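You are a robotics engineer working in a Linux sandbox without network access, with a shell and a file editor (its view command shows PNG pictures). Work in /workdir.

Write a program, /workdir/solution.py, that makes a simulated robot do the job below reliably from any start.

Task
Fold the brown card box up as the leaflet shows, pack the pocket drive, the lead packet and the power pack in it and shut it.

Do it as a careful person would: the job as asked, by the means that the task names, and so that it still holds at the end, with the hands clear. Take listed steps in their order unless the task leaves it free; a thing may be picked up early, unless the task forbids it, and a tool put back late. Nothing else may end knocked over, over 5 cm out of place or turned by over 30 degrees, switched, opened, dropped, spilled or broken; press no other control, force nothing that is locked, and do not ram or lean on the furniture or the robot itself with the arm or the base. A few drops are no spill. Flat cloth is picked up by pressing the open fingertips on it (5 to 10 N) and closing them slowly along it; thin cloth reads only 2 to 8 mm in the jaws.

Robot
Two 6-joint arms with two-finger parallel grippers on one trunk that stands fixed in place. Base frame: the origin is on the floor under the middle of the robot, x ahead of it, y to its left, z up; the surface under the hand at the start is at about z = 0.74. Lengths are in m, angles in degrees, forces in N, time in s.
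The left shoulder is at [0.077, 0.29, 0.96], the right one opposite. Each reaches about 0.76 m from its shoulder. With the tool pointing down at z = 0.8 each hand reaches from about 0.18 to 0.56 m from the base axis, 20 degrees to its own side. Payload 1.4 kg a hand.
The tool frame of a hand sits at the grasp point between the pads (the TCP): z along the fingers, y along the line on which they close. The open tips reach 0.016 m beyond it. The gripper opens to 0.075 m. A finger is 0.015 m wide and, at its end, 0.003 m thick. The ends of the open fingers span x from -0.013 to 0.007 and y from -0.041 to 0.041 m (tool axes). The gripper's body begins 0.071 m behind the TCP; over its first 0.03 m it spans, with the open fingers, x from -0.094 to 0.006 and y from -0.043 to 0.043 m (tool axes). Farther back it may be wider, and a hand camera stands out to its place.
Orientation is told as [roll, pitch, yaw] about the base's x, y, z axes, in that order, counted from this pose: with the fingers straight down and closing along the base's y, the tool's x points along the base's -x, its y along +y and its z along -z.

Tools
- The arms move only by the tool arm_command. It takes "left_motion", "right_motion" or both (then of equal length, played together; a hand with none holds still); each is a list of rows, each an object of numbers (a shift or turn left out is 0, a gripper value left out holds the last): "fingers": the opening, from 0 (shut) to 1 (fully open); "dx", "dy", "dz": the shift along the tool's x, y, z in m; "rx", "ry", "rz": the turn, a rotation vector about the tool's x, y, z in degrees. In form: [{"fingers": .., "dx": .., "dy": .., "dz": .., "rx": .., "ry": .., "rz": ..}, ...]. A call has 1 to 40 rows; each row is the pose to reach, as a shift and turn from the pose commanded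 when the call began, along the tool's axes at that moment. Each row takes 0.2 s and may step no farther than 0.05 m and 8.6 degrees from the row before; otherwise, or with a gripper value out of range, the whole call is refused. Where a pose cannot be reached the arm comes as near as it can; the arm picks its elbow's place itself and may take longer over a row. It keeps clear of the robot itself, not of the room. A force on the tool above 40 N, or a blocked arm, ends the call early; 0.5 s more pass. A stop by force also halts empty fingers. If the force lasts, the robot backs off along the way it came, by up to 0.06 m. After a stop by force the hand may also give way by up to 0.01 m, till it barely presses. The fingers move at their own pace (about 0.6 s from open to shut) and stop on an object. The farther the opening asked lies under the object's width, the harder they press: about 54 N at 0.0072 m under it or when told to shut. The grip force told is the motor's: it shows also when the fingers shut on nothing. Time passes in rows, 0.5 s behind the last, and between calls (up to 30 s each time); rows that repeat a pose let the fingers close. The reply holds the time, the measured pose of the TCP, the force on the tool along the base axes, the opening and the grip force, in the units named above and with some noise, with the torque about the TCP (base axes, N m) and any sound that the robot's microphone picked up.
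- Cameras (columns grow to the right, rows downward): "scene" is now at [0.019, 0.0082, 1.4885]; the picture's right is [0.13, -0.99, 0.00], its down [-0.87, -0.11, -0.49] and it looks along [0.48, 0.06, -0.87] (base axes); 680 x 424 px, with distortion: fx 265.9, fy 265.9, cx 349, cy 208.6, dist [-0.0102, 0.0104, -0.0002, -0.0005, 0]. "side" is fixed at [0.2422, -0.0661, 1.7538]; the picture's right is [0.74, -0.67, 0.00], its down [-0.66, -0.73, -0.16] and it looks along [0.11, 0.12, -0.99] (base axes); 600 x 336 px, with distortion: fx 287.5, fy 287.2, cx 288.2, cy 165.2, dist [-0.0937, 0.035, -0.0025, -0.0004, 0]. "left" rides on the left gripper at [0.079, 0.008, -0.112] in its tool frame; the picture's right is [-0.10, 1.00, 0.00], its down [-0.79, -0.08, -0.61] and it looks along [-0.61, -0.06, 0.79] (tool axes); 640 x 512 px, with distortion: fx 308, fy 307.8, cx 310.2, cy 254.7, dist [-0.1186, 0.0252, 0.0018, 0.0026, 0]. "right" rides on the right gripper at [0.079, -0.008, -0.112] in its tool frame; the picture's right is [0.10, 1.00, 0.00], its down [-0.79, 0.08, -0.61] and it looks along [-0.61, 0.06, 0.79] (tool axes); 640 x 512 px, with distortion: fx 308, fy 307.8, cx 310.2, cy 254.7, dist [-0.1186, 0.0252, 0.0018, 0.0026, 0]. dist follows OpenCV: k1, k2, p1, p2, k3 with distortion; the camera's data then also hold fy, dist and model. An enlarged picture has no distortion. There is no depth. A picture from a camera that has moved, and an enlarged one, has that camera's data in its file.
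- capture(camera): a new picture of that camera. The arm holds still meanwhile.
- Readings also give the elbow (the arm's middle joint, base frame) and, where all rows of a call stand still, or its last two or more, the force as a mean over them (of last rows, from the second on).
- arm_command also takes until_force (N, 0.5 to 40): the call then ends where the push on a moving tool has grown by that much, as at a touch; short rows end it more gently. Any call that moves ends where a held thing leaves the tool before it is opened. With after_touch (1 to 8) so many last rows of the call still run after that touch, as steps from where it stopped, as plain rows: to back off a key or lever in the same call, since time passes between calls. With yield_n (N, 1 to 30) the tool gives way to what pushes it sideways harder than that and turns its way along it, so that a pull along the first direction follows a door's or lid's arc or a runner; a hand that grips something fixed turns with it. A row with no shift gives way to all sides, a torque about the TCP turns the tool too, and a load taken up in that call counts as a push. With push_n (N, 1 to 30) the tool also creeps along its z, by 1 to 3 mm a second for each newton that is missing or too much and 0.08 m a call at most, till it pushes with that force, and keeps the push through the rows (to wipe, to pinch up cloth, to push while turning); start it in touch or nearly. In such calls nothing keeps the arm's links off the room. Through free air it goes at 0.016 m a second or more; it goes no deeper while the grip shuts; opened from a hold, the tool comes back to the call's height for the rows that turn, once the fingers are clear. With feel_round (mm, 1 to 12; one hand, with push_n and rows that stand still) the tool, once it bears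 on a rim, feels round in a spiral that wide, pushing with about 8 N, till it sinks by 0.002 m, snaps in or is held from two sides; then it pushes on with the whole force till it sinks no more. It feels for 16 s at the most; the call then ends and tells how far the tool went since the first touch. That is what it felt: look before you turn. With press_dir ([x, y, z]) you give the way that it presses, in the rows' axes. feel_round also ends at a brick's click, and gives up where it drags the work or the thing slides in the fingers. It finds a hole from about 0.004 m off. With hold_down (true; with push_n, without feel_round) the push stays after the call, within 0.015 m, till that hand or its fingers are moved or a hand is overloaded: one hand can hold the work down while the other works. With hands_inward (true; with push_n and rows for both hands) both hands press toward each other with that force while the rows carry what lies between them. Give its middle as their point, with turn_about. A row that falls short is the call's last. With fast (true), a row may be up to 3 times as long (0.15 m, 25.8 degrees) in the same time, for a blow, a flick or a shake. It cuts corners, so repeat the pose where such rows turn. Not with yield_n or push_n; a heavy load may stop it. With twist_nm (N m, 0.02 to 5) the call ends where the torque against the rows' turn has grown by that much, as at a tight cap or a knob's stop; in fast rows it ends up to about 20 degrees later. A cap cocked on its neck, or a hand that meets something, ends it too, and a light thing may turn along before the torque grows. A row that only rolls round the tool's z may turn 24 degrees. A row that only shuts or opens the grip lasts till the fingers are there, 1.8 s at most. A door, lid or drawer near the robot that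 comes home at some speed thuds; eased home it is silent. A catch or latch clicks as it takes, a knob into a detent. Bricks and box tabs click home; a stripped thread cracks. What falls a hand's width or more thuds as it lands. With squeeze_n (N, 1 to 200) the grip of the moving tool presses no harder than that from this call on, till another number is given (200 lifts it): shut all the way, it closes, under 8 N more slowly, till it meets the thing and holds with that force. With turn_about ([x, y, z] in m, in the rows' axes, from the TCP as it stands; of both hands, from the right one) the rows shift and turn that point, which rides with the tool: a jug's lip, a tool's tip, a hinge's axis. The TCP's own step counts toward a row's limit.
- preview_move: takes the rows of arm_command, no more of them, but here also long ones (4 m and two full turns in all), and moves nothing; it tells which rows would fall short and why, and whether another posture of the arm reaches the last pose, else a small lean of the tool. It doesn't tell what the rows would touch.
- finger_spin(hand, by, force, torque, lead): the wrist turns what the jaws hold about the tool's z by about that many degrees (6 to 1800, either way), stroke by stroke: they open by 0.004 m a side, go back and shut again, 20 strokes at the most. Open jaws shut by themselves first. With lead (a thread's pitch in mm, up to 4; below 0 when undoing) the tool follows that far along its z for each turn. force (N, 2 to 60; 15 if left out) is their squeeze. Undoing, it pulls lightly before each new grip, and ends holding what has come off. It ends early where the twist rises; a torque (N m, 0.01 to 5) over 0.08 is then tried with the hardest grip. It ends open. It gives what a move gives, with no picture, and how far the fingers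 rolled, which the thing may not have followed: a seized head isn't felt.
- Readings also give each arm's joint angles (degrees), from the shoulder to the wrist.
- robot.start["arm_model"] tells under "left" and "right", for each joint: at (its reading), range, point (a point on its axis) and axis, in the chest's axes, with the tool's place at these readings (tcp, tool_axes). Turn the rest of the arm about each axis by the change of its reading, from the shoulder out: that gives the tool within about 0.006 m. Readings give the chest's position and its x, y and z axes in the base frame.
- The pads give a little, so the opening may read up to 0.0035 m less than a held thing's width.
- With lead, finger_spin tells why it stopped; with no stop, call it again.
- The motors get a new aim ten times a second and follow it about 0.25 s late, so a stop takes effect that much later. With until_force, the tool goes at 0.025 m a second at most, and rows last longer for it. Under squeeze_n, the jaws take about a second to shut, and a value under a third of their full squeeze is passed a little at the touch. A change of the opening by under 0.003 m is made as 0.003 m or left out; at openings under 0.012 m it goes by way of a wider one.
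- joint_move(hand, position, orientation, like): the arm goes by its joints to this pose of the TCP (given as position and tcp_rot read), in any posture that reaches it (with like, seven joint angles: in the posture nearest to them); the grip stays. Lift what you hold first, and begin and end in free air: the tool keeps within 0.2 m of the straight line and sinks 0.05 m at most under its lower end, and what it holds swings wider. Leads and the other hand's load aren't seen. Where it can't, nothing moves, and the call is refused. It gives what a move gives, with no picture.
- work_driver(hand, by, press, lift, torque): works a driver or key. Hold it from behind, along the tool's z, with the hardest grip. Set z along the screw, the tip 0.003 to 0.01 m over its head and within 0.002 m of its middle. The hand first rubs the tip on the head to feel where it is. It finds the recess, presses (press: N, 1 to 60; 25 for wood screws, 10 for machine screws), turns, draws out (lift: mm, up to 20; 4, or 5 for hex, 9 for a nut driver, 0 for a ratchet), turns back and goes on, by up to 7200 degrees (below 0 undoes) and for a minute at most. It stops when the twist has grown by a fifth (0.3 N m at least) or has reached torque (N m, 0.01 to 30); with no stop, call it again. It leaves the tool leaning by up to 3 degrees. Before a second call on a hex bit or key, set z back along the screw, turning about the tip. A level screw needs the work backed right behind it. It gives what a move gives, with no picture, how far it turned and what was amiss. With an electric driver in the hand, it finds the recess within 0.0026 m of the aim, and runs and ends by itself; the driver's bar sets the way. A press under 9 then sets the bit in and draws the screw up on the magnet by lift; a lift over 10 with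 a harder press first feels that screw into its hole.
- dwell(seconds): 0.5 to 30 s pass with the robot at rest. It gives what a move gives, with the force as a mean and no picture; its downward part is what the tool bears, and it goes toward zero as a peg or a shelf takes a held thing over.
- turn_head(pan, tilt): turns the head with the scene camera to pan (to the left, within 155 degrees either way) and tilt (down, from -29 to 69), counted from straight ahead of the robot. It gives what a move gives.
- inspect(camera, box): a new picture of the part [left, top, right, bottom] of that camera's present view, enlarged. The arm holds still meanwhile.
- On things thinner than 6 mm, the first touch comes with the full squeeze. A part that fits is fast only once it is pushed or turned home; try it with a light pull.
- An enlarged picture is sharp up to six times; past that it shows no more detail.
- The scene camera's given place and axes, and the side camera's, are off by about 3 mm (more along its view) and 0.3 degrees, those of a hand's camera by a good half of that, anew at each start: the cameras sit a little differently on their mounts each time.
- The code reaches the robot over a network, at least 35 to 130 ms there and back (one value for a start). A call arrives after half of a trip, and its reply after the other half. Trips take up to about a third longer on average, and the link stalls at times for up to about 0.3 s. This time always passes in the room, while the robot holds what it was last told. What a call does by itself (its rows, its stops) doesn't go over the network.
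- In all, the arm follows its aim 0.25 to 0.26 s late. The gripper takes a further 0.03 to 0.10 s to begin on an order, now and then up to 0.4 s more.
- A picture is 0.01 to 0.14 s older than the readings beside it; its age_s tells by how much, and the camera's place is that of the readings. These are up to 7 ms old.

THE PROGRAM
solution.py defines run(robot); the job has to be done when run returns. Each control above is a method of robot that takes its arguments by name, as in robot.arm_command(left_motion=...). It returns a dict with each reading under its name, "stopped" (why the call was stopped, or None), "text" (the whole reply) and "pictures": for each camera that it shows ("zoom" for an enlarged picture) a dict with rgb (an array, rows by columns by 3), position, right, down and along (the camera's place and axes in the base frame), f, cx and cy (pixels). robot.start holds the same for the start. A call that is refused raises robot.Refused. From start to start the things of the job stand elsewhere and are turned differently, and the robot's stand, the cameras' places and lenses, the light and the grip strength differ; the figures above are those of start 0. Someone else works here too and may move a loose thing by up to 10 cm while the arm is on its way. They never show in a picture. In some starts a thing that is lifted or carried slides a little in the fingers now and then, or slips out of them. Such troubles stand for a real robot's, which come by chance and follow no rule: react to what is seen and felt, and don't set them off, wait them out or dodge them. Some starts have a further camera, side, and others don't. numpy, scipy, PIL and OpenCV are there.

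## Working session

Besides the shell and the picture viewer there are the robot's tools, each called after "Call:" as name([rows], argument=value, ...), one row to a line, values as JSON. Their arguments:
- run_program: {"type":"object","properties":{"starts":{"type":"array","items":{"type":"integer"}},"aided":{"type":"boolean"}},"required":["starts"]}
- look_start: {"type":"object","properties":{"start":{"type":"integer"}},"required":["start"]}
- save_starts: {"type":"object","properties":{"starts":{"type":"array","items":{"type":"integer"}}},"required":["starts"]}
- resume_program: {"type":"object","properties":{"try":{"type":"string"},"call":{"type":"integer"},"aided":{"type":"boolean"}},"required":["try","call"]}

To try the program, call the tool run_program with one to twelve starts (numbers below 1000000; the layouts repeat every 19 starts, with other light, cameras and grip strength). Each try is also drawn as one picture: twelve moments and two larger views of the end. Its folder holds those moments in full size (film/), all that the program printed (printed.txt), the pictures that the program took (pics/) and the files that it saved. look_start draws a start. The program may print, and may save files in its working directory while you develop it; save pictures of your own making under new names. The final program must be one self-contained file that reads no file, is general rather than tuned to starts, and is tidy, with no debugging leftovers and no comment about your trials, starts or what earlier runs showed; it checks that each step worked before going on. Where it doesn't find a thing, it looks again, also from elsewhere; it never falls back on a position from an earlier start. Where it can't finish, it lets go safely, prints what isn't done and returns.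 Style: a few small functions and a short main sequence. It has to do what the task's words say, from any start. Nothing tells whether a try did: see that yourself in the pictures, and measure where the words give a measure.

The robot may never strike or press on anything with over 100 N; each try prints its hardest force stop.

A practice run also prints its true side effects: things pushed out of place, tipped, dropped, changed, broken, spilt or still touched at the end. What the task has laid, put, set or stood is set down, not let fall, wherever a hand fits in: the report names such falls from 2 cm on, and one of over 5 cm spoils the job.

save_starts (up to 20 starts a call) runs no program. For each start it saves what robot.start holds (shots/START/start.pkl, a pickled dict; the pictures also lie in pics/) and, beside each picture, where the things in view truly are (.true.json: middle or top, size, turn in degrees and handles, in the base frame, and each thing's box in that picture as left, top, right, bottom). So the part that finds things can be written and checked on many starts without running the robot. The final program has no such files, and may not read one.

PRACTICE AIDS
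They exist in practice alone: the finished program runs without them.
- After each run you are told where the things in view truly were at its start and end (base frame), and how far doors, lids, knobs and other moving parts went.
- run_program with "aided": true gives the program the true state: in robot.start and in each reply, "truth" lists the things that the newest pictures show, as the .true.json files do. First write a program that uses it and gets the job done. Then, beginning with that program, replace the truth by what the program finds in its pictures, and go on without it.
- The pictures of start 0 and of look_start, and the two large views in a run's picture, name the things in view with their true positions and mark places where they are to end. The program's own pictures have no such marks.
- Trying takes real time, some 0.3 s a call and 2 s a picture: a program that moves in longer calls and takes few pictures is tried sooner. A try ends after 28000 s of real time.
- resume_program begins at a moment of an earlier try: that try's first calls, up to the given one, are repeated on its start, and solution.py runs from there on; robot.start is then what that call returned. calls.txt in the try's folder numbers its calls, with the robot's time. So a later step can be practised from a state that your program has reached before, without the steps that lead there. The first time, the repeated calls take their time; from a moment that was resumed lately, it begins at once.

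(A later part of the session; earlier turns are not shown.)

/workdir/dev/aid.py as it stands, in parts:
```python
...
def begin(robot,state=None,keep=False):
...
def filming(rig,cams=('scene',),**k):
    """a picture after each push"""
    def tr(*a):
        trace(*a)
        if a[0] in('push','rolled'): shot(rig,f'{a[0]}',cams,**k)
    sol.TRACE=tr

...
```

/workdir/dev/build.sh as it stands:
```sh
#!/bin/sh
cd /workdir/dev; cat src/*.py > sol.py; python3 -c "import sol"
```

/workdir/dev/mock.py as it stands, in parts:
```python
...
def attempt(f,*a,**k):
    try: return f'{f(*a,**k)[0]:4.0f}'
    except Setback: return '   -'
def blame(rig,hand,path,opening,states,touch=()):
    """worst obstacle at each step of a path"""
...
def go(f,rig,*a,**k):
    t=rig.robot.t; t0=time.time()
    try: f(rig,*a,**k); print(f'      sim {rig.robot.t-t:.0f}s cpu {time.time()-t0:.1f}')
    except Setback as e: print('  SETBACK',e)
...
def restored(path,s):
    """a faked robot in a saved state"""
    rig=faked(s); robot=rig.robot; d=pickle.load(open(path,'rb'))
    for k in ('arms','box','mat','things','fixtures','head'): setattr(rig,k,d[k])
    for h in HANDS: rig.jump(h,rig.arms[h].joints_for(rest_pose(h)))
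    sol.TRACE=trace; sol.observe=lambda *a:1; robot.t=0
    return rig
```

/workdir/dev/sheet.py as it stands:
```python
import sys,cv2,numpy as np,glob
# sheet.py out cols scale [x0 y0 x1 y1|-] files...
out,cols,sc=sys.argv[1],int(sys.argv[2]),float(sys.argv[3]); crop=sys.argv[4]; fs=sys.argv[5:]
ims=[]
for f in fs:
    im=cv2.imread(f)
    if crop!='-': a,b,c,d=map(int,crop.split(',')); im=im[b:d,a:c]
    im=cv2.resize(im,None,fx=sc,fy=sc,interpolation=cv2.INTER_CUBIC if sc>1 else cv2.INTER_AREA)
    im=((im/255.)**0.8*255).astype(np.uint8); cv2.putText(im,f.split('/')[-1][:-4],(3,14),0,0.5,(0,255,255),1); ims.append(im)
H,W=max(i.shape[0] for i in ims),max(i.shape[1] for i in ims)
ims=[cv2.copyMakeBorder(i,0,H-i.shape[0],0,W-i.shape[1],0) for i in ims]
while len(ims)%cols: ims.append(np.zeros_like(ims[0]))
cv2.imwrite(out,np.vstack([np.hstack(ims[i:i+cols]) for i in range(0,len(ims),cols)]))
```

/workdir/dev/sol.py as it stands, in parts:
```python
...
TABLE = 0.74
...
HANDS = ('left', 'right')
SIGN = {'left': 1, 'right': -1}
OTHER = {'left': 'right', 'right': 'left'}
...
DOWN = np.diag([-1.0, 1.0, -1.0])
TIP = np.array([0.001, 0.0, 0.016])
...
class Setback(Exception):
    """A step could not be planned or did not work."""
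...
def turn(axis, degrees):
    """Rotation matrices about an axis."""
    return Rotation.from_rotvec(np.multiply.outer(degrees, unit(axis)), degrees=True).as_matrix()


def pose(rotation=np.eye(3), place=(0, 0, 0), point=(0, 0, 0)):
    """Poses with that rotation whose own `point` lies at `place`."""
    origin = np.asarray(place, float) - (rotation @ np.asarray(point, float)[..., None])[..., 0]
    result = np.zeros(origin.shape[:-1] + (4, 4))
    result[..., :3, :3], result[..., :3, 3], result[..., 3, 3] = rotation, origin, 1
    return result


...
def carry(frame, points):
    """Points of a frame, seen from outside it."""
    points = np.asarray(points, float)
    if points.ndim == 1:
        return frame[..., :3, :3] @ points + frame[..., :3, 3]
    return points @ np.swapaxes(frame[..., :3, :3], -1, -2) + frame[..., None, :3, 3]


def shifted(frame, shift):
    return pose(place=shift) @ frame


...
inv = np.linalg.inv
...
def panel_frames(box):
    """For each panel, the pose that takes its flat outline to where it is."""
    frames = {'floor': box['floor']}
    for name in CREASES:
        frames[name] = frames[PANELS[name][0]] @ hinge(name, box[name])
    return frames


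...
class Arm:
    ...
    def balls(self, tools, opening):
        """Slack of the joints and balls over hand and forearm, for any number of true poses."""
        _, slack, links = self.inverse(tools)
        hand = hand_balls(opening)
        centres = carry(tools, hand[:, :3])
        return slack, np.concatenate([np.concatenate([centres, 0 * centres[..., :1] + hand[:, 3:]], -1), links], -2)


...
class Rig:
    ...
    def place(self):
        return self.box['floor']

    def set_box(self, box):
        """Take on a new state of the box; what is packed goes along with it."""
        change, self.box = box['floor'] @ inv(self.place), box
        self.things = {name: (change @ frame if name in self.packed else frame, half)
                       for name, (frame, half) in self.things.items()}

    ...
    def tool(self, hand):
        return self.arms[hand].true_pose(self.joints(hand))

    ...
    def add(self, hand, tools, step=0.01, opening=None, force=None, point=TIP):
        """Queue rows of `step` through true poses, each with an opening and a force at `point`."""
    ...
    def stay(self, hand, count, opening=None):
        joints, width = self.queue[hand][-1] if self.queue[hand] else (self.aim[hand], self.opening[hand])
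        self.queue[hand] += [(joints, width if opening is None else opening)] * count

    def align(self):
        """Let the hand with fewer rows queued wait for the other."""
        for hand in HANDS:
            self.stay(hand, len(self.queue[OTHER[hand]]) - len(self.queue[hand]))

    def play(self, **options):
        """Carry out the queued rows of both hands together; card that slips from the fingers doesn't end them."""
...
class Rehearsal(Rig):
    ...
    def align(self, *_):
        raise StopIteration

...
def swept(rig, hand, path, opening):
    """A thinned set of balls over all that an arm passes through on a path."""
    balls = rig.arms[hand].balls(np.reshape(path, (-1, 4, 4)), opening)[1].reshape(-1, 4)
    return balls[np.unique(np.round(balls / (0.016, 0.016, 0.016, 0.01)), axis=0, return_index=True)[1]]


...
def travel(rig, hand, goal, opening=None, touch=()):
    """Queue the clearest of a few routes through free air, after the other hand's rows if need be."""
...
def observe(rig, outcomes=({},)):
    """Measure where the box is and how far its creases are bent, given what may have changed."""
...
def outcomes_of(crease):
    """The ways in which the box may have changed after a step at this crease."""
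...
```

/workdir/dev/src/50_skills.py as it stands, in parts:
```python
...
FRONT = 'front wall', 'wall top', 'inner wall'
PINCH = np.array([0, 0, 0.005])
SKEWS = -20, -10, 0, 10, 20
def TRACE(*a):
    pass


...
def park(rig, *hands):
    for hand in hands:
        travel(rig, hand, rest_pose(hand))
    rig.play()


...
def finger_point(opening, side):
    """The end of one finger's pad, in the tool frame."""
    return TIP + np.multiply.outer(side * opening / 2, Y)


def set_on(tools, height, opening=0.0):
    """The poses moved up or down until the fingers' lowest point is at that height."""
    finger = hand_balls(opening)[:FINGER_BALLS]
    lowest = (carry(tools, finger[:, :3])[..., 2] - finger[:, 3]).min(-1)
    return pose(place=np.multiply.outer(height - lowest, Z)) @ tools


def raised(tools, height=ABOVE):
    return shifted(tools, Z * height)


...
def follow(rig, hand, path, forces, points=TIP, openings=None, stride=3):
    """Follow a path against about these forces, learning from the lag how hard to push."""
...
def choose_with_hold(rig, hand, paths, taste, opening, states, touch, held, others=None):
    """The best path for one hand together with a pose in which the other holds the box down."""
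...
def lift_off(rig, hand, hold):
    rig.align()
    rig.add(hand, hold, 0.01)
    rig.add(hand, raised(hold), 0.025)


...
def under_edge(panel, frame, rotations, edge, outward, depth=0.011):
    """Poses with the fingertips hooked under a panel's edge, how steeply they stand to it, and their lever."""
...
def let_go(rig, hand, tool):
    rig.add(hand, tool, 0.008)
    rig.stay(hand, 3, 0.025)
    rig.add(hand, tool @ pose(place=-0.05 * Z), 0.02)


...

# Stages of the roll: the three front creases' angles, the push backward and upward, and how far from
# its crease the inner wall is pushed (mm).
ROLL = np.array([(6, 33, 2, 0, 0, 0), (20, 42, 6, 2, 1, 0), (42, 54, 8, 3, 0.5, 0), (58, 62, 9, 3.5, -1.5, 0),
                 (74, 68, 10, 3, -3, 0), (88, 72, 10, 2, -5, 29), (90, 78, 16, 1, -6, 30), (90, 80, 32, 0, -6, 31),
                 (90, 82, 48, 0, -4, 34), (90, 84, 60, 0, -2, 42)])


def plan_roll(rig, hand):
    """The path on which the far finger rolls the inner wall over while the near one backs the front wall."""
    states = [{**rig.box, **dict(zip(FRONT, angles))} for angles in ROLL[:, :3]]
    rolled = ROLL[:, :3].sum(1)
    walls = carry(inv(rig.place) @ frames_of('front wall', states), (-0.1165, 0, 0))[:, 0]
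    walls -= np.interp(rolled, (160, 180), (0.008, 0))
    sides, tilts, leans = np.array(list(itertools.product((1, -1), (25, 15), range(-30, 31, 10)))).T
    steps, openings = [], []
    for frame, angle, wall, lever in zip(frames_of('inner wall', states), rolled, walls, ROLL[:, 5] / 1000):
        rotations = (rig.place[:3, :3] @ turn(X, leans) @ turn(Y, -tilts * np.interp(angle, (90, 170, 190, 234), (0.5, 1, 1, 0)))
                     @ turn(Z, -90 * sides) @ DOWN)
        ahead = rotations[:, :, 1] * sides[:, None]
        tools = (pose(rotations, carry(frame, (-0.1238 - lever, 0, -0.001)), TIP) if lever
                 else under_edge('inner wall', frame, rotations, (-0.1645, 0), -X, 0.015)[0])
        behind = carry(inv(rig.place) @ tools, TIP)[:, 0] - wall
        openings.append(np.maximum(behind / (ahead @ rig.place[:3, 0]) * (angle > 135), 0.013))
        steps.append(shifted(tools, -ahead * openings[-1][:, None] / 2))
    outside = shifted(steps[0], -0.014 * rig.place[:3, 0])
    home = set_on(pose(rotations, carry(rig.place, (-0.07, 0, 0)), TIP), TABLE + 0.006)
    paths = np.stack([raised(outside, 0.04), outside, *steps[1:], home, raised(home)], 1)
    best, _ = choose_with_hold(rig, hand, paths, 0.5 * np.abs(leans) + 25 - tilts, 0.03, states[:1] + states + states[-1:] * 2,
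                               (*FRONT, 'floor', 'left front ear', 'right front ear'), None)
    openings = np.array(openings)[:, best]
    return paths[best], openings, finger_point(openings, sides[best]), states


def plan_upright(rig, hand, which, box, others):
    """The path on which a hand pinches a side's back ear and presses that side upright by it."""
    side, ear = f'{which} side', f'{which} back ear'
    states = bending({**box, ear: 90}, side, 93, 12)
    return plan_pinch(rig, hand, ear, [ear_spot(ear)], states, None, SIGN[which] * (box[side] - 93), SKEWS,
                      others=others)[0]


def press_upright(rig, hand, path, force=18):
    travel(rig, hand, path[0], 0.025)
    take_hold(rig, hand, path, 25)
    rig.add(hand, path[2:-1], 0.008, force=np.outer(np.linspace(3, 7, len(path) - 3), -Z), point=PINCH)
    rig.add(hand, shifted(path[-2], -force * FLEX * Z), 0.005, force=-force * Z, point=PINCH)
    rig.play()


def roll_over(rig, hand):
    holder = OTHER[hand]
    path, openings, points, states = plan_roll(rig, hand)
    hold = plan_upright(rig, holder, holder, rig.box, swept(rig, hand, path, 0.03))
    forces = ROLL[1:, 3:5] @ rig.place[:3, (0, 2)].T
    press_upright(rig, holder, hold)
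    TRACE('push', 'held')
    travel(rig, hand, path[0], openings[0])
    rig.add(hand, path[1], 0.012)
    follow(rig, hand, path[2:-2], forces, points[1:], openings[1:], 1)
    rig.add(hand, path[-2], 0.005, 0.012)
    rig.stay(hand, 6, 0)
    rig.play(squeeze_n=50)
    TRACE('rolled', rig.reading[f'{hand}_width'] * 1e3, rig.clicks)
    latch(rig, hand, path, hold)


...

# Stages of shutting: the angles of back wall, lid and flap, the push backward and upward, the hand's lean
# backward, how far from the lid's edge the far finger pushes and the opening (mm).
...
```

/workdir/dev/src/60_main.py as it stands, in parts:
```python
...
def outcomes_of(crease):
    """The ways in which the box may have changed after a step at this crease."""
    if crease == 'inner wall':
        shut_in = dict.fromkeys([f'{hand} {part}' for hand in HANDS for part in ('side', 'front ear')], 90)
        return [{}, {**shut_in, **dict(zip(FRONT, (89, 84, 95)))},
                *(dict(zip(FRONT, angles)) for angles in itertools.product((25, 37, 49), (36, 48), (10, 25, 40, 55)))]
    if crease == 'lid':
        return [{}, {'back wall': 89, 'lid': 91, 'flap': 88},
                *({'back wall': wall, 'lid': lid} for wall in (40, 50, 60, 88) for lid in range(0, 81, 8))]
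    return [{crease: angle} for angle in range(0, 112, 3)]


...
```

```bash
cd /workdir
python - <<'E'
p='dev/src/50_skills.py'; s=open(p).read()
a=s.index("# Stages of the roll:"); b=s.index("def plan_upright(")
s=s[:a]+'''# Stages of the roll: the three front creases' angles, the push backward and upward, and how far from
# its crease the inner wall is pushed (mm; 0 is at its edge).
ROLL = np.array([(6, 33, 2, 0, 0, 0), (20, 42, 6, 2, 1, 0), (42, 54, 8, 3, 0.5, 0), (58, 62, 9, 3.5, -1.5, 0),
                 (74, 68, 10, 3, -3, 0), (88, 72, 10, 2, -5, 29), (90, 78, 16, 1, -6, 30), (90, 80, 32, 0, -6, 31),
                 (90, 82, 48, 0, -4, 34), (90, 84, 60, 0, -2, 42)])


def roll_stages(box):
    """The stages of the roll; a wall that is curled already is first stood up by the near finger (lever -1)."""
    wall, top, inner = (box[crease] for crease in FRONT)
    if top + inner < 75:
        return ROLL
    later = ROLL[:, 1:3].sum(1) > min(top + inner + 5, 140)
    return np.r_[[(angle, top, inner, 3, 0, -1) for angle in np.linspace(wall, 88, 4)], ROLL[later]]


def plan_roll(rig, hand, stages):
    """The path on which the far finger rolls the inner wall over while the near one backs the front wall."""
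    states = [{**rig.box, **dict(zip(FRONT, angles))} for angles in stages[:, :3]]
    sides, tilts, leans = np.array(list(itertools.product((1, -1), (25, 15), range(-30, 31, 10)))).T
    steps, openings = [], []
    for state, angle, lever in zip(states, stages[:, :3].sum(1), stages[:, 5] / 1000):
        frames, share = panel_frames(state), 1 if lever < 0 else np.interp(angle, (90, 170, 190, 234), (0.5, 1, 1, 0))
        rotations = rig.place[:3, :3] @ turn(X, leans) @ turn(Y, -tilts * share) @ turn(Z, -90 * sides) @ DOWN
        ahead = rotations[:, :, 1] * sides[:, None]
        if lever < 0:
            tips = pose(rotations, carry(frames['front wall'], (-0.105, 0, 0)) + 0.07 * ahead, TIP)
            openings.append(np.full(len(tips), 0.07))
        else:
            tips = (pose(rotations, carry(frames['inner wall'], (-0.1238 - lever, 0, -0.001)), TIP) if lever
                    else under_edge('inner wall', frames['inner wall'], rotations, (-0.1645, 0), -X, 0.015)[0])
            wall = carry(frames['front wall'], (-0.1165, 0, 0))
            behind = (carry(tips, TIP) - wall) @ rig.place[:3, 0] + np.interp(angle, (160, 180), (0.008, 0))
            openings.append(np.maximum(behind / (ahead @ rig.place[:3, 0]) * (angle > 135), 0.013))
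        steps.append(shifted(tips, -ahead * openings[-1][:, None] / 2))
    outside = shifted(steps[0], -0.014 * rig.place[:3, 0])
    home = set_on(pose(rotations, carry(rig.place, (-0.07, 0, 0)), TIP), TABLE + 0.006)
    paths = np.stack([raised(outside, 0.04), outside, *steps[1:], home, raised(home)], 1)
    best, _ = choose_with_hold(rig, hand, paths, 0.5 * np.abs(leans) + 25 - tilts, 0.03, states[:1] + states + states[-1:] * 2,
                               (*FRONT, 'floor', 'left front ear', 'right front ear'), None)
    openings = np.array(openings)[:, best]
    return paths[best], openings, finger_point(openings, sides[best])


def plan_seat(rig, hand, others):
    """A pose in which the shut fingertips lie across the top of the rolled wall."""
    spots, yaws, leans, tilts = np.array(list(itertools.product(
        (0.055, 0.07, 0.085), range(0, 360, 90), range(0, 51, 10), range(-20, 21, 10)))).T
    rotations = rig.place[:3, :3] @ turn(X, -SIGN[hand] * leans) @ turn(Y, tilts) @ turn(Z, yaws) @ DOWN
    tools = set_on(pose(rotations, carry(rig.place, -0.067 * X + np.outer(spots, SIGN[hand] * Y)), TIP), TABLE + 0.0455)
    taste = 0.4 * leans + np.abs(tilts) + 200 * spots + 10 * (yaws % 180 > 0)
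    best, _ = choose_with_hold(rig, hand, np.stack([raised(tools, 0.03), tools, tools], 1), taste, 0, [{**rig.box, **TRAY}] * 3,
                               (*FRONT, f'{hand} front ear', f'{hand} side'), None, others)
    return tools[best]


'''+s[b:]
a=s.index("def roll_over("); b=s.index("# Stages of shutting")
s=s[:a]+'''def bear_down(rig, hand, tool, *forces):
    for force in forces:
        rig.add(hand, tool, 0.004, force=-force * Z)
    rig.stay(hand, 2)
    rig.align()


def seat_tabs(rig, hand, seat):
    """Press on the rolled wall while the hand round it lets it go and squeezes it again, until the tabs click."""
    presser, clicks = OTHER[hand], rig.clicks
    travel(rig, presser, raised(seat, 0.03), 0)
    rig.add(presser, raised(seat, 0.005), 0.012)
    for _ in range(3):
        bear_down(rig, presser, seat, 0, 12, 22)
        rig.stay(hand, 4, 0.016)
        rig.align()
        bear_down(rig, presser, seat, 12, 6, 3, 12, 22, 28)
        rig.play()
        TRACE('rolled', rig.reading[f'{hand}_width'] * 1e3, rig.clicks)
        if rig.clicks > clicks:
            return
        bear_down(rig, presser, seat, 15)
        rig.stay(hand, 6, 0)
        rig.play()
        TRACE('rolled', rig.reading[f'{hand}_width'] * 1e3, rig.clicks)


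def roll_over(rig, hand):
    """Roll the front wall over the ears while the other hand keeps its side upright, and seat its tabs."""
    holder, stages = OTHER[hand], roll_stages(rig.box)
    path, openings, points = plan_roll(rig, hand, stages)
    hold = plan_upright(rig, holder, holder, rig.box, swept(rig, hand, path, 0.03))
    seat = plan_seat(rig, holder, swept(rig, hand, path[-2], 0.016))
    press_upright(rig, holder, hold)
    TRACE('push', 'held')
    travel(rig, hand, path[0], openings[0])
    rig.add(hand, path[1], 0.012)
    follow(rig, hand, path[2:-2], stages[1:, 3:5] @ rig.place[:3, (0, 2)].T, points[1:], openings[1:], 1)
    rig.add(hand, path[-2], 0.005, 0.012)
    rig.stay(hand, 6, 0)
    rig.play(squeeze_n=50)
    TRACE('rolled', rig.reading[f'{hand}_width'] * 1e3, rig.clicks)
    if rig.reading[f'{hand}_width'] > 0.012:
        raise Setback('something is caught in the front wall')
    rig.set_box({**rig.box, **TRAY})
    let_go(rig, holder, hold[-2])
    seat = shifted(seat, rig.place[:3, 0] * (carry(inv(rig.place) @ rig.tool(hand), TIP)[0] + 0.0705) * 0.7)
    seat_tabs(rig, hand, seat)
    lift_off(rig, holder, seat)
    rig.align()
    rig.stay(hand, 2, 0.025)
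    rig.add(hand, path[-1], 0.015)
    park(rig, holder, hand)


'''+s[b:]
s=s.replace("""PINCH = np.array([0, 0, 0.005])""","""TRAY = {'front wall': 89.5, 'wall top': 87, 'inner wall': 92,
        **{f'{hand} {part}': 90 for hand in HANDS for part in ('side', 'front ear')}}
PINCH = np.array([0, 0, 0.005])""")
open(p,'w').write(s)
p='dev/src/60_main.py'; s=open(p).read()
s=s.replace("""        shut_in = dict.fromkeys([f'{hand} {part}' for hand in HANDS for part in ('side', 'front ear')], 90)
        return [{}, {**shut_in, **dict(zip(FRONT, (89, 84, 95)))},
                *(dict(zip(FRONT, angles)) for angles in itertools.product((25, 37, 49), (36, 48), (10, 25, 40, 55)))]""","""        return [{}, TRAY, *({'left side': 52, 'right side': 83, 'right front ear': 77, **dict(zip(FRONT, angles))}
                            for angles in itertools.product((25, 37, 49), (36, 48), (10, 25, 40, 55)))]""")
open(p,'w').write(s)
E
sh dev/build.sh; cat dev/mock.py; cat dev/whole.py
```

```text
"""offline planning checks"""
import sys; sys.path.insert(0,'/workdir/dev')
from aid import *
import json
def layout(s):
    st=pickle.load(open(f'/workdir/shots/{s}/start.pkl','rb')); t=json.load(open(f'/workdir/shots/{s}/pics/000_scene.true.json')); t=t if isinstance(t,list) else t['things']
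    rig=Rig(type('R',(),{'start':st})); place,_,rig.things,_=truth({'truth':t}); rig.box=flat_box(place)
    C=card_corners(rig.box); fence_mat(rig,C[...,0].min(),max(C[...,0].max()+0.01,0.64),place[1,3]-0.255,place[1,3]+0.255)
    return rig
def attempt(f,*a,**k):
    try: return f'{f(*a,**k)[0]:4.0f}'
    except Setback: return '   -'
def blame(rig,hand,path,opening,states,touch=()):
    """worst obstacle at each step of a path"""
    slack,balls=rig.arms[hand].balls(path,opening); out=[]
    margin=np.r_[np.clip(0.002-(hand_balls(0)[:,2]-TIP[2])*0.16,0,0.02),[0.025]*6]
    for k in range(len(path)):
        blocks={**rig.fixtures,**rig.things,**panel_blocks(states[min(k,len(states)-1)])}; w=(-9,)
        for n,b in blocks.items():
            d=1-(block_distance(balls[k,:,:3],b)-balls[k,:,3])/margin
            if n in touch: d[:FINGER_BALLS]=0
            elif n=='table' or n in PANELS and abs(b[0][2,3]-TABLE)<CARD: d[:FINGER_BALLS]-=0.003/margin[:FINGER_BALLS]
            if d.max()>w[0]: w=(d.max(),SH(str(n)),d.argmax()-FINGER_BALLS)
        out.append(f'{w[0]:.1f}:{w[1]}#{w[2]}' if w[0]>0 else '.')
    return f'slack {slack.min():.0f} '+' '.join(out)
class Fake:
    """a robot that goes exactly where it is told; counts time"""
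    def __init__(s,start):
        s.start=start; s.t=0; s.T={h:pose(Rotation.from_euler('xyz',start[f'{h}_tcp_rot'],degrees=True).as_matrix()@DOWN,start[f'{h}_position']) for h in HANDS}; s.w={h:.075 for h in HANDS}; s.log=[]
    def reply(s):
        r={'text':'','stopped':None,'t':s.t}
        for h in HANDS: r[f'{h}_position']=s.T[h][:3,3]; r[f'{h}_tcp_rot']=Rotation.from_matrix(s.T[h][:3,:3]@DOWN).as_euler('xyz',degrees=True); r[f'{h}_width']=s.w[h]; r[f'{h}_contact_force']=[0,0,0]
        return r
    def dwell(s,seconds): s.t+=seconds+.6; return s.reply()
    def joint_move(s,hand,position,orientation,**k):
        s.T[hand]=pose(Rotation.from_euler('xyz',orientation,degrees=True).as_matrix()@DOWN,position); s.t+=1; return s.reply()
    def arm_command(s,**k):
        ns=set()
        for h in HANDS:
            rows=k.get(f'{h}_motion')
            if rows is None: continue
            ns.add(len(rows)); P=np.eye(4)
            for r in rows:
                Q=twist([r['dx'],r['dy'],r['dz'],*np.radians([r['rx'],r['ry'],r['rz']])]); m=mismatch(Q,P); P=Q
                assert np.linalg.norm(m[:3])<=.05 and np.degrees(np.linalg.norm(m[3:]))<=8.6 and 0<=r['fingers']<=1,m
            s.T[h]=s.T[h]@P; s.w[h]=rows[-1]['fingers']*.075
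        assert len(ns)==1 and 0<min(ns)<=40,ns
        s.t+=.2*min(ns)+.6; return s.reply()
def faked(s):
    rig=layout(s); rig.robot=Fake(rig.robot.start)
    for h in HANDS: rig.jump(h,rig.arms[h].joints_for(rest_pose(h)))
    return rig
def canon(cx,cy,yaw=0,**ang):
    rig=faked(0); rig.box={**flat_box(flat_pose(cx,cy,yaw)),**ang}; fence_mat(rig,cx-0.17,max(cx+0.3,0.64),cy-0.255,cy+0.255)
    for n,(u,v) in {'pocket drive':(-0.02,-0.25),'lead packet':(0.12,-0.25),'power pack':(0.05,0.25)}.items():
        rig.things[n]=flat_pose(cx+u,cy+v,0,TABLE+rig.things[n][1][2]),rig.things[n][1]
    rig.robot.t=0; sol.TRACE=trace
    return rig
def go(f,rig,*a,**k):
    t=rig.robot.t; t0=time.time()
    try: f(rig,*a,**k); print(f'      sim {rig.robot.t-t:.0f}s cpu {time.time()-t0:.1f}')
    except Setback as e: print('  SETBACK',e)
EARS={f'{h} {e} ear':90 for h in HANDS for e in('front','back')}
def cost(f,rig,*a,**k):
    """planning only"""
    class Done(Exception): pass
    def tr(*x):
        if x[0]=='plan': raise Done(x[4],x)
    sol.TRACE=tr
    try: f(rig,*a,**k); return '  ok'
    except Done as e: return f'{e.args[0]:4.0f}'
    except Setback: return '   -'
def posed(cx,cy,yaw,far=0.65,**ang):
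    rig=canon(cx,cy,yaw,**ang); rig.things={}; rig.fixtures['leaflet']=between((max(far,card_corners(rig.box)[...,0].max()+.01),-1,0),(2,1,1.2)); del rig.fixtures['poster']; return rig
def restored(path,s):
    """a faked robot in a saved state"""
    rig=faked(s); robot=rig.robot; d=pickle.load(open(path,'rb'))
    for k in ('arms','box','mat','things','fixtures','head'): setattr(rig,k,d[k])
    for h in HANDS: rig.jump(h,rig.arms[h].joints_for(rest_pose(h)))
    sol.TRACE=trace; sol.observe=lambda *a:1; robot.t=0
    return rig
import sys; sys.path.insert(0,'/workdir/dev')
from mock import *
import io,contextlib
REST={('pry_ear',HANDLE):15,('crease_side','right side'):23,('crease_front','front wall'):20,('crease_top','wall top'):33,('crease_back','back wall'):16,('raise_back','back wall'):38}
def whole(s,verbose=False):
    rig=faked(s); out=[]; t0=time.time()
    rig.mat=MATS.get(s,rig.mat); fence_mat(rig,*rig.mat)
    def tr(*a):
        if a[0]=='plan' and not isinstance(a[1],Rehearsal):
            out.append(f'{a[2][0]}:{SH(a[3])}={a[4]:.0f}')
            if verbose: trace(*a)
        if a[0]=='bring': out.append(f'>[{a[2][0]:.0f},{a[2][1]:.0f},{a[3]:.0f}]#{a[1]}')
    sol.TRACE=tr; sol.observe=lambda *a:1; sol.find_things=lambda *a:1; sol.look_down=lambda *a:np.eye(4); sol.holds=lambda *a:True
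    def step(rig,wish,action,crease,*angle):
        plain(rig,wish,action,crease,*angle)
        if not angle: return
        angle=angle[0]
        rig.box={**rig.box,crease:REST.get((action.__name__,crease),0.62*(angle-10))}
        if action is roll_front: rig.box.update({**EARS,'left side':89.5,'right side':89.5,**dict(zip(FRONT,(89,84,95)))})
        if action is crease_top: rig.box['front wall']=15
        if action is shut_lid: rig.box.update({'lid':90,'back wall':90})
    def att(rig,action,*a):
        try: action(rig,*a); return True
        except Setback as e:
            if action is move_thing and len(a[1])>1: out.append('(noroom)'); return False
            raise
    def fol(rig,hand,path,forces,points=TIP,openings=None,stride=3):
        rig.add(hand,path,0.008,openings); rig.play()
    sol.follow=fol; sol.take_step=step; sol.attempt=att
    try:
        make_room(rig); work_through(rig,TRAY_STEPS); work_through(rig,LID_STEPS)
        for n in SLOTS: pack(rig,n)
        work_through(rig,SHUT_STEPS); res='OK'
    except Setback as e: res='FAIL '+str(e)
    print(s,res,np.array(rig.mat)*1e3,f'sim {rig.robot.t:.0f} cpu {time.time()-t0:.0f}',' '.join(out),flush=True)
    return rig
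plain=sol.take_step
try: MATS=pickle.load(open('/workdir/dev/mats.pkl','rb'))
except Exception: MATS={}
if __name__=='__main__':
    for s in map(int,sys.argv[1].split(',')): whole(s,len(sys.argv)>2)
    import resource; print('rss',resource.getrusage(resource.RUSAGE_SELF).ru_maxrss/1e3)
```

```bash
cd /workdir && cat > /tmp/t20.py <<'E'
import sys; sys.path.insert(0,'/workdir/dev')
from mock import *
for run,s,k in (('046',3,189),('046',3,222),('046',3,170),('046',1,161),('046',0,150)):
    rig=restored(f'/workdir/runs/{run}_start{s}/state_{k}.pkl',s); rig.n=0
    print(s,k); go(roll_over,rig,'right')
E
OMP_NUM_THREADS=1 python /tmp/t20.py
cat > solution.py <<'E'
import os; os.environ['OMP_NUM_THREADS']='1'
import sys; sys.path.insert(0,'/workdir/dev')
from aid import *
import aid
def run(robot):
    rig=begin(robot,'/workdir/runs/046_start3/state_189.pkl',keep=True)
    aid.VERBOSE=True
    filming(rig,('scene',),centre=(-0.07,0,0.02),half=0.11)
    attempt(rig,roll_over,'right')
    observe(rig,outcomes_of('inner wall'))
E
```

```text
3 189
  plan r fw 0 up -42,0 cam 0,100 tip -59,0,42 | False
  plan l lbe 19 up 0,42 cam 0,91 tip 71,71,27 | False
  plan l fw 87 up 34,72 cam -94,26 tip -67,85,48 | False
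  SETBACK something blocks the right hand
3 222
  plan r fw 0 up -42,0 cam 0,100 tip -65,0,37 | False
  plan l lbe 20 up 0,51 cam 0,86 tip 71,74,30 | False
  plan l fw 87 up 34,72 cam -94,26 tip -67,85,48 | False
rolled 0.00 0
rolled 16.0 0
rolled 0.00 0
rolled 16.0 0
rolled 0.00 0
rolled 16.0 0
rolled 0.00 0
      sim 112s cpu 0.8
3 170
  plan r fw 0 up -22,0 cam 0,100 tip -144,0,44 | False
  plan l lbe 22 up 0,52 cam 0,85 tip 71,81,32 | False
  plan l fw 87 up 34,72 cam -94,26 tip -67,85,48 | False
rolled 0.00 0
rolled 16.0 0
rolled 0.00 0
rolled 16.0 0
rolled 0.00 0
rolled 16.0 0
rolled 0.00 0
      sim 118s cpu 0.9
1 161
  plan r fw 21 up -13,0 cam 0,100 tip -145,0,44 | False
  plan l lbe 26 up 0,38 cam 0,93 tip 71,80,31 | False
  plan l fw 117 up 34,60 cam -94,22 tip -67,85,48 | False
rolled 0.00 0
rolled 16.0 0
rolled 0.00 0
rolled 16.0 0
rolled 0.00 0
rolled 16.0 0
rolled 0.00 0
      sim 102s cpu 0.8
0 150
  plan r fw 0 up -22,0 cam 0,100 tip -144,0,44 | False
  plan l lbe 25 up 0,49 cam 0,87 tip 71,86,33 | False
  plan l fw 111 up 34,60 cam -94,22 tip -67,85,48 | False
rolled 0.00 0
rolled 16.0 0
rolled 0.00 0
rolled 16.0 0
rolled 0.00 0
rolled 16.0 0
rolled 0.00 0
      sim 98s cpu 0.9
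```

```bash
cd /workdir && cat > /tmp/t21.py <<'E'
import sys; sys.path.insert(0,'/workdir/dev')
from mock import *
for run,s,k in (('046',3,170),('046',1,161),('046',0,150)):
    rig=restored(f'/workdir/runs/{run}_start{s}/state_{k}.pkl',s); rig.n=0
    path,_,_=plan_roll(rig,'right',ROLL)
    for lean in (0,10,20):
      for dv in (0,-0.02):
        home=shifted(pose(rig.place[:3,:3]@turn(X,lean)@rig.place[:3,:3].T@path[-2][:3,:3],carry(path[-2],TIP),TIP),dv*rig.place[:3,1])
        O=swept(rig,'right',home,0.016); O2=rig.arms['right'].balls(home,0.016)[1]
        seat=plan_seat(rig,'left',O); B=rig.arms['left'].balls(seat,0)[1]
        G=np.linalg.norm(B[:,None,:3]-O2[:,:3],axis=-1)-B[:,None,3]-O2[:,3]; i,j=np.unravel_index(G.argmin(),G.shape)
        print('     ',s,lean,dv,f'gap {G.min()*1e3:.0f}',i-FINGER_BALLS,j-FINGER_BALLS,blame(rig,'left',seat[None],0,[{**rig.box,**TRAY}],(*FRONT,'left front ear','left side')))
E
OMP_NUM_THREADS=1 python /tmp/t21.py
```

```text
  plan r fw 0 up -22,0 cam 0,100 tip -144,0,44 | False
  plan l fw 87 up 34,72 cam -94,26 tip -67,85,48 | False
      3 0 0 gap 22 12 24 slack 16 0.1:plate#24
  plan l fw 57 up 0,64 cam 100,0 tip -67,85,47 | False
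      3 0 -0.02 gap 15 15 24 slack 39 .
  plan l fw 44 up 0,64 cam 100,0 tip -67,85,47 | False
      3 10 0 gap 23 15 24 slack 39 .
  plan l fw 31 up 0,50 cam 100,0 tip -67,85,46 | False
      3 10 -0.02 gap 26 15 24 slack 33 .
  plan l fw 29 up 0,50 cam 100,0 tip -67,85,46 | False
      3 20 0 gap 35 15 24 slack 33 .
  plan l fw 25 up 0,34 cam 100,0 tip -67,85,46 | False
      3 20 -0.02 gap 39 15 24 slack 26 .
  plan r fw 21 up -13,0 cam 0,100 tip -145,0,44 | False
  plan l fw 117 up 34,60 cam -94,22 tip -67,85,48 | False
      1 0 0 gap 12 12 24 slack 22 .
  plan l fw 65 up 17,63 cam -98,11 tip -67,85,47 | False
      1 0 -0.02 gap 20 12 24 slack 18 0.1:plate#24
  plan l fw 56 up 17,63 cam -98,11 tip -67,85,47 | False
      1 10 0 gap 27 12 24 slack 18 0.1:plate#24
  plan l fw 36 up 0,50 cam -100,0 tip -67,85,46 | False
      1 10 -0.02 gap 27 12 24 slack 12 .
  plan l fw 34 up 0,50 cam -100,0 tip -67,85,46 | False
      1 20 0 gap 36 12 24 slack 12 .
  plan l fw 29 up 0,50 cam -100,0 tip -67,70,46 | False
      1 20 -0.02 gap 40 12 24 slack 13 .
  plan r fw 0 up -22,0 cam 0,100 tip -144,0,44 | False
  plan l fw 111 up 34,60 cam -94,22 tip -67,85,48 | False
      0 0 0 gap 12 12 24 slack 23 .
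  plan l fw 57 up 17,63 cam -98,11 tip -67,85,47 | False
      0 0 -0.02 gap 20 12 24 slack 18 0.1:plate#24
  plan l fw 47 up 17,63 cam -98,11 tip -67,85,47 | False
      0 10 0 gap 27 12 24 slack 18 0.1:plate#24
  plan l fw 35 up 0,50 cam -100,0 tip -67,85,46 | False
      0 10 -0.02 gap 27 12 24 slack 13 .
  plan l fw 33 up 0,50 cam -100,0 tip -67,85,46 | False
      0 20 0 gap 36 12 24 slack 13 .
  plan l fw 28 up 0,50 cam -100,0 tip -67,70,46 | False
      0 20 -0.02 gap 40 12 24 slack 13 .
```

```bash
cd /workdir && python - <<'E'
p='dev/src/50_skills.py'; s=open(p).read()
s=s.replace("""range(-30, 31, 10)))).T
    steps, openings = [], []""","""range(-10, 21, 5)))).T
    steps, openings, y = [], [], 0.018 * SIGN[hand]""")
s=s.replace("rotations = rig.place[:3, :3] @ turn(X, leans) @ turn(Y, -tilts * share)","rotations = rig.place[:3, :3] @ turn(X, -SIGN[hand] * leans) @ turn(Y, -tilts * share)")
s=s.replace("(-0.105, 0, 0)) + 0.07","(-0.105, y, 0)) + 0.07").replace("(-0.1238 - lever, 0, -0.001)","(-0.1238 - lever, y, -0.001)").replace("rotations, (-0.1645, 0), -X, 0.015)","rotations, (-0.1645, y), -X, 0.015)")
s=s.replace("carry(rig.place, (-0.07, 0, 0)), TIP), TABLE + 0.006)","carry(rig.place, (-0.07, y, 0)), TIP), TABLE + 0.006)")
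s=s.replace("0.5 * np.abs(leans) + 25 - tilts, 0.03,","2 * np.abs(leans - 10) + 25 - tilts, 0.03,")
open(p,'w').write(s)
E
sh dev/build.sh; sed -i 's/^for run,s,k/sol.follow=lambda *a:1; sol.seat_tabs=lambda *a:1\nfor run,s,k/' /tmp/t20.py; OMP_NUM_THREADS=1 python /tmp/t20.py
```

```text
3 189
  plan r fw 20 up -42,-8 cam 0,100 tip -59,-19,42 | False
  plan l lbe 19 up 0,42 cam 0,91 tip 71,71,27 | False
  plan l fw 34 up 0,64 cam 100,0 tip -67,85,47 | False
rolled 0.00 0
      sim 28s cpu 0.5
3 222
  plan r fw 20 up -42,-8 cam 0,100 tip -65,-19,37 | False
  plan l lbe 20 up 0,51 cam 0,86 tip 71,74,30 | False
  plan l fw 34 up 0,64 cam 100,0 tip -67,85,47 | False
rolled 0.00 0
      sim 28s cpu 0.5
3 170
  plan r fw 20 up -22,-9 cam 0,100 tip -144,-18,44 | False
  plan l lbe 19 up 0,52 cam 0,85 tip 71,81,32 | False
  plan l fw 34 up 0,64 cam 100,0 tip -67,85,47 | False
rolled 0.00 0
      sim 33s cpu 0.6
1 161
  plan r fw 18 up -22,-9 cam 0,100 tip -144,-18,44 | False
  plan l lbe 20 up 0,34 cam 0,94 tip 71,80,31 | False
  plan l fw 52 up 17,63 cam -98,11 tip -67,85,47 | False
rolled 0.00 0
      sim 29s cpu 0.6
0 150
  plan r fw 20 up -22,-9 cam 0,100 tip -144,-18,44 | False
  plan l lbe 17 up 0,45 cam 0,89 tip 71,86,33 | False
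  plan l fw 44 up 17,63 cam -98,11 tip -67,85,47 | False
rolled 0.00 0
      sim 30s cpu 0.6
```

Call:
resume_program(try="046_start3", call=189, aided=true)

```text
start 3: the program ran to its end; ended at 532 s after 23 calls; force stops 0; side effects: none; picture: runs/050_start3/film.png
truly, at the start (base frame, m): brown card box middle [0.48, -0.101, 0.741], turned -102.0 degrees; pocket drive middle [0.373, -0.311, 0.748], turned -56.0 degrees; brown card box inside top [0.481, -0.101, 0.743], turned -102.0 degrees; lead packet middle [0.541, -0.316, 0.751], turned -178.0 degrees; power pack middle [0.539, 0.113, 0.753], turned -101.0 degrees; brown card box inner wall middle [0.338, -0.07, 0.741], turned to 0.0 degrees (shut 90.0, open 0.0); brown card box right front ear middle [0.359, -0.195, 0.741], turned to -0.0 degrees (shut 90.0, open 0.0); brown card box wall top middle [0.362, -0.075, 0.741], turned to -0.0 degrees (shut 90.0, open 0.0); brown card box front wall middle [0.386, -0.08, 0.741], turned to -0.0 degrees (shut 90.0, open 0.0); brown card box left front ear middle [0.409, 0.035, 0.741], turned to -0.0 degrees (shut 90.0, open 0.0); brown card box right side middle [0.455, -0.216, 0.741], turned to 0.0 degrees (shut 90.0, open 0.0); brown card box left side middle [0.505, 0.015, 0.741], turned to 0.0 degrees (shut 90.0, open 0.0); blue usb plug middle [0.35, 0.228, 0.744], turned -90.0 degrees; brown card box right back ear middle [0.548, -0.236, 0.741], turned to 0.0 degrees (shut 90.0, open 0.0); red usb plug middle [0.35, 0.27, 0.744], turned -90.0 degrees; blue usb lead middle [0.505, 0.215, 0.743]
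truly, at the end (base frame, m): brown card box middle [0.423, -0.124, 0.742], turned -32.0 degrees; pocket drive middle [0.482, -0.344, 0.748], turned -1.0 degrees; brown card box inside top [0.424, -0.123, 0.743], turned -32.0 degrees; lead packet middle [0.603, -0.341, 0.751], turned 180.0 degrees; power pack middle [0.339, 0.145, 0.753], turned -180.0 degrees; brown card box inner wall middle [0.378, -0.195, 0.793], turned to 59.9 degrees (shut 90.0, open 0.0); brown card box wall top middle [0.369, -0.21, 0.779], turned to 35.5 degrees (shut 90.0, open 0.0); red usb plug middle [0.35, 0.27, 0.744], turned -90.0 degrees; brown card box left front ear middle [0.312, -0.138, 0.775], turned to 89.0 degrees (shut 90.0, open 0.0); brown card box front wall middle [0.376, -0.198, 0.758], turned to 51.1 degrees (shut 90.0, open 0.0); blue usb plug middle [0.35, 0.228, 0.744], turned -90.0 degrees; brown card box right front ear middle [0.444, -0.225, 0.766], turned to 82.5 degrees (shut 90.0, open 0.0); usb hub middle [0.423, 0.4, 0.764], turned -90.0 degrees; brown card box left side middle [0.331, -0.066, 0.759], turned to 55.5 degrees (shut 90.0, open 0.0); brown card box right side middle [0.507, -0.177, 0.763], turned to 84.2 degrees (shut 90.0, open 0.0); red usb lead middle [0.505, 0.257, 0.743]
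truly, parts that move: brown card box inner wall turns from 90 (shut) to 0 (open) degrees: 0 at the start, 0 to 110.2 on the way, 59.9 at the end; brown card box right front ear turns from 90 (shut) to 0 (open) degrees: -0 at the start, -27.9 to 133.8 on the way, 82.5 at the end; brown card box wall top turns from 90 (shut) to 0 (open) degrees: -0 at the start, -0 to 98.1 on the way, 35.5 at the end; brown card box front wall turns from 90 (shut) to 0 (open) degrees: -0 at the start, -0 to 90 on the way, 51.1 at the end; brown card box left front ear turns from 90 (shut) to 0 (open) degrees: -0 at the start, -0 to 155.4 on the way, 89 at the end; brown card box right side turns from 90 (shut) to 0 (open) degrees: 0 at the start, 0 to 146.1 on the way, 84.2 at the end; brown card box left side turns from 90 (shut) to 0 (open) degrees: 0 at the start, -8 to 92.2 on the way, 55.5 at the end; brown card box right back ear turns from 90 (shut) to 0 (open) degrees: 0 at the start, -27.9 to 153.5 on the way, 85.7 at the end
  plan r fw 20 up -42,-8 cam 0,100 tip -59,-19,42 | False
  plan l lbe 19 up 0,42 cam 0,91 tip 71,71,27 | False
  plan l fw 34 up 0,64 cam 100,0 tip -67,85,47 | False
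   push held
192 push: TRUE fw=48 iw=56 lbe=90 lfe=89 ls=92 rbe=86 rs=84 wt=48 box [-3.1  3.6] 0
   push 0 [-3.1  1.3 -2.4] [3. 0. 0.] 70.2
194 push: TRUE fw=66 iw=56 lbe=90 lfe=89 ls=92 rfe=85 rs=82 wt=48 box [-3.1  3.6] 0
   push 1 [1.2 0.7 1. ] [ 2.5  0.2 -0.7] 70.2
196 push: TRUE fw=69 iw=56 lbe=90 lfe=89 ls=92 rfe=85 rs=82 wt=48 box [-3.1  3.6] 0
   push 2 [1.7 0.9 1.1] [ 2.8  0.4 -0.5] 70.2
198 push: TRUE fw=81 iw=56 lbe=90 lfe=89 ls=92 rfe=88 rs=82 wt=48 box [-1.7  3.4] 0
   push 3 [ 8.4 -0.2  4.7] [ 0.4  0.7 -6.5] 46.8
200 push: TRUE fw=61 iw=74 lbe=91 lfe=89 ls=92 rfe=83 rs=82 wt=36 box [-1.2  2.5] 0
   push 4 [ 7.5 -1.1  1.3] [ 1.8  0.9 -2.7] 43.6
202 push: TRUE fw=66 iw=93 lbe=91 lfe=89 ls=92 rfe=88 rs=84 wt=21 box [-1.2  2.5] 0
   push 5 [ 9.  -1.7 -5.1] [ 2.7  0.8 -0.8] 43.2
204 push: TRUE fw=68 iw=97 lbe=91 lfe=89 ls=92 rfe=88 rs=88 wt=24 box [-1.2  2.5] 0
   push 5 [ 9.4 -1.4 -5.4] [ 1.8  0.7 -3.3] 43.2
206 push: TRUE fw=68 iw=97 lbe=91 lfe=89 ls=92 rfe=88 rs=88 wt=24 box [-1.2  2.5] 0
rolled 42.5 0
208 rolled: TRUE fw=66 iw=102 lbe=91 lfe=89 ls=92 rfe=88 rs=89 wt=20 box [-1.2  2.5] 0
Setback: something is caught in the front wall
212 SEEN 0.85 fw=48 iw=55 lbe=91 lfe=89 ls=55 rbe=87 rfe=80 rs=84 rw=3 wt=40 at [ 427.5 -124.3] 57.7 TRUE iw=60 wt=36 fw=51
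```

```bash
cd /workdir && python dev/sheet.py /tmp/s.png 3 0.66 - runs/050_start3/shot_{192,194,198,200,202,208}*
```

```text
(no output)
```

View /tmp/s.png

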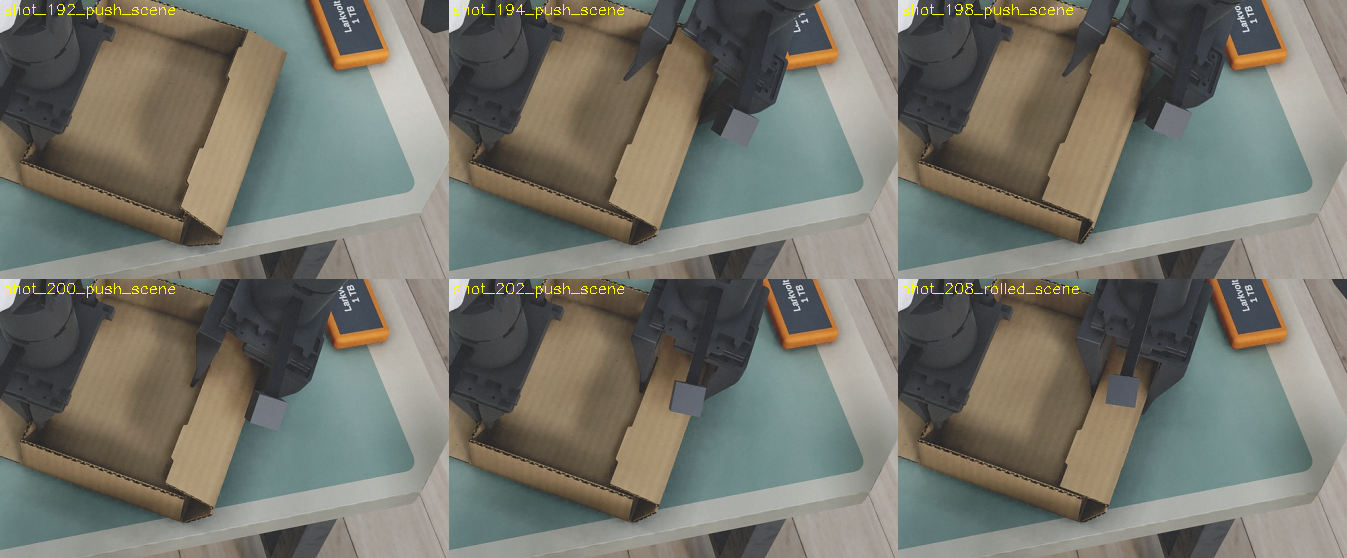

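```bash
cd /workdir && python - <<'E'
p='dev/src/50_skills.py'; s=open(p).read()
s=s.replace("""    later = ROLL[:, 1:3].sum(1) > min(top + inner + 5, 140)
    return np.r_[[(angle, top, inner, 3, 0, -1) for angle in np.linspace(wall, 88, 4)], ROLL[later]]""",
"""    standing_up = [(angle, top, inner, 3 + angle / 20, 0, -70) for angle in np.linspace(wall, 90, 3)]
    return np.r_[standing_up, [(90, top, inner, 7, 0, -44), (90, top + 10, inner, 4, -4, 30)],
                 ROLL[ROLL[:, 1:3].sum(1) > min(top + inner + 15, 140)]]""")
s=s.replace('''first stood up by the near finger (lever -1)."""''','''first stood up by the near finger."""''')
s=s.replace("""# its crease the inner wall is pushed (mm; 0 is at its edge).""","""# its crease the inner wall is pushed (mm; 0 is at its edge, less is the opening while the near finger pushes).""")
s=s.replace("share = panel_frames(state), 1 if lever < 0","share = panel_frames(state), 1.4 if lever < 0")
s=s.replace("""(-0.105, y, 0)) + 0.07 * ahead, TIP)
            openings.append(np.full(len(tips), 0.07))""","""(-0.109, y, 0)) - lever * ahead, TIP)
            openings.append(np.full(len(tips), -lever))""")
s=s.replace("2 * np.abs(leans - 10) + 25 - tilts, 0.03,","2 * np.abs(leans - 10) + (25 - tilts) * (3 if stages[0, 5] else 1), 0.03,")
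open(p,'w').write(s)
E
sh dev/build.sh; OMP_NUM_THREADS=1 python /tmp/t20.py | head -6
```

```text
3 189
  plan r fw 20 up -57,-7 cam 0,100 tip -60,-20,53 | False
  plan l lbe 19 up 0,42 cam 0,91 tip 71,71,27 | False
  plan l fw 34 up 0,64 cam 100,0 tip -67,85,47 | False
rolled 0.00 0
      sim 28s cpu 0.4
```

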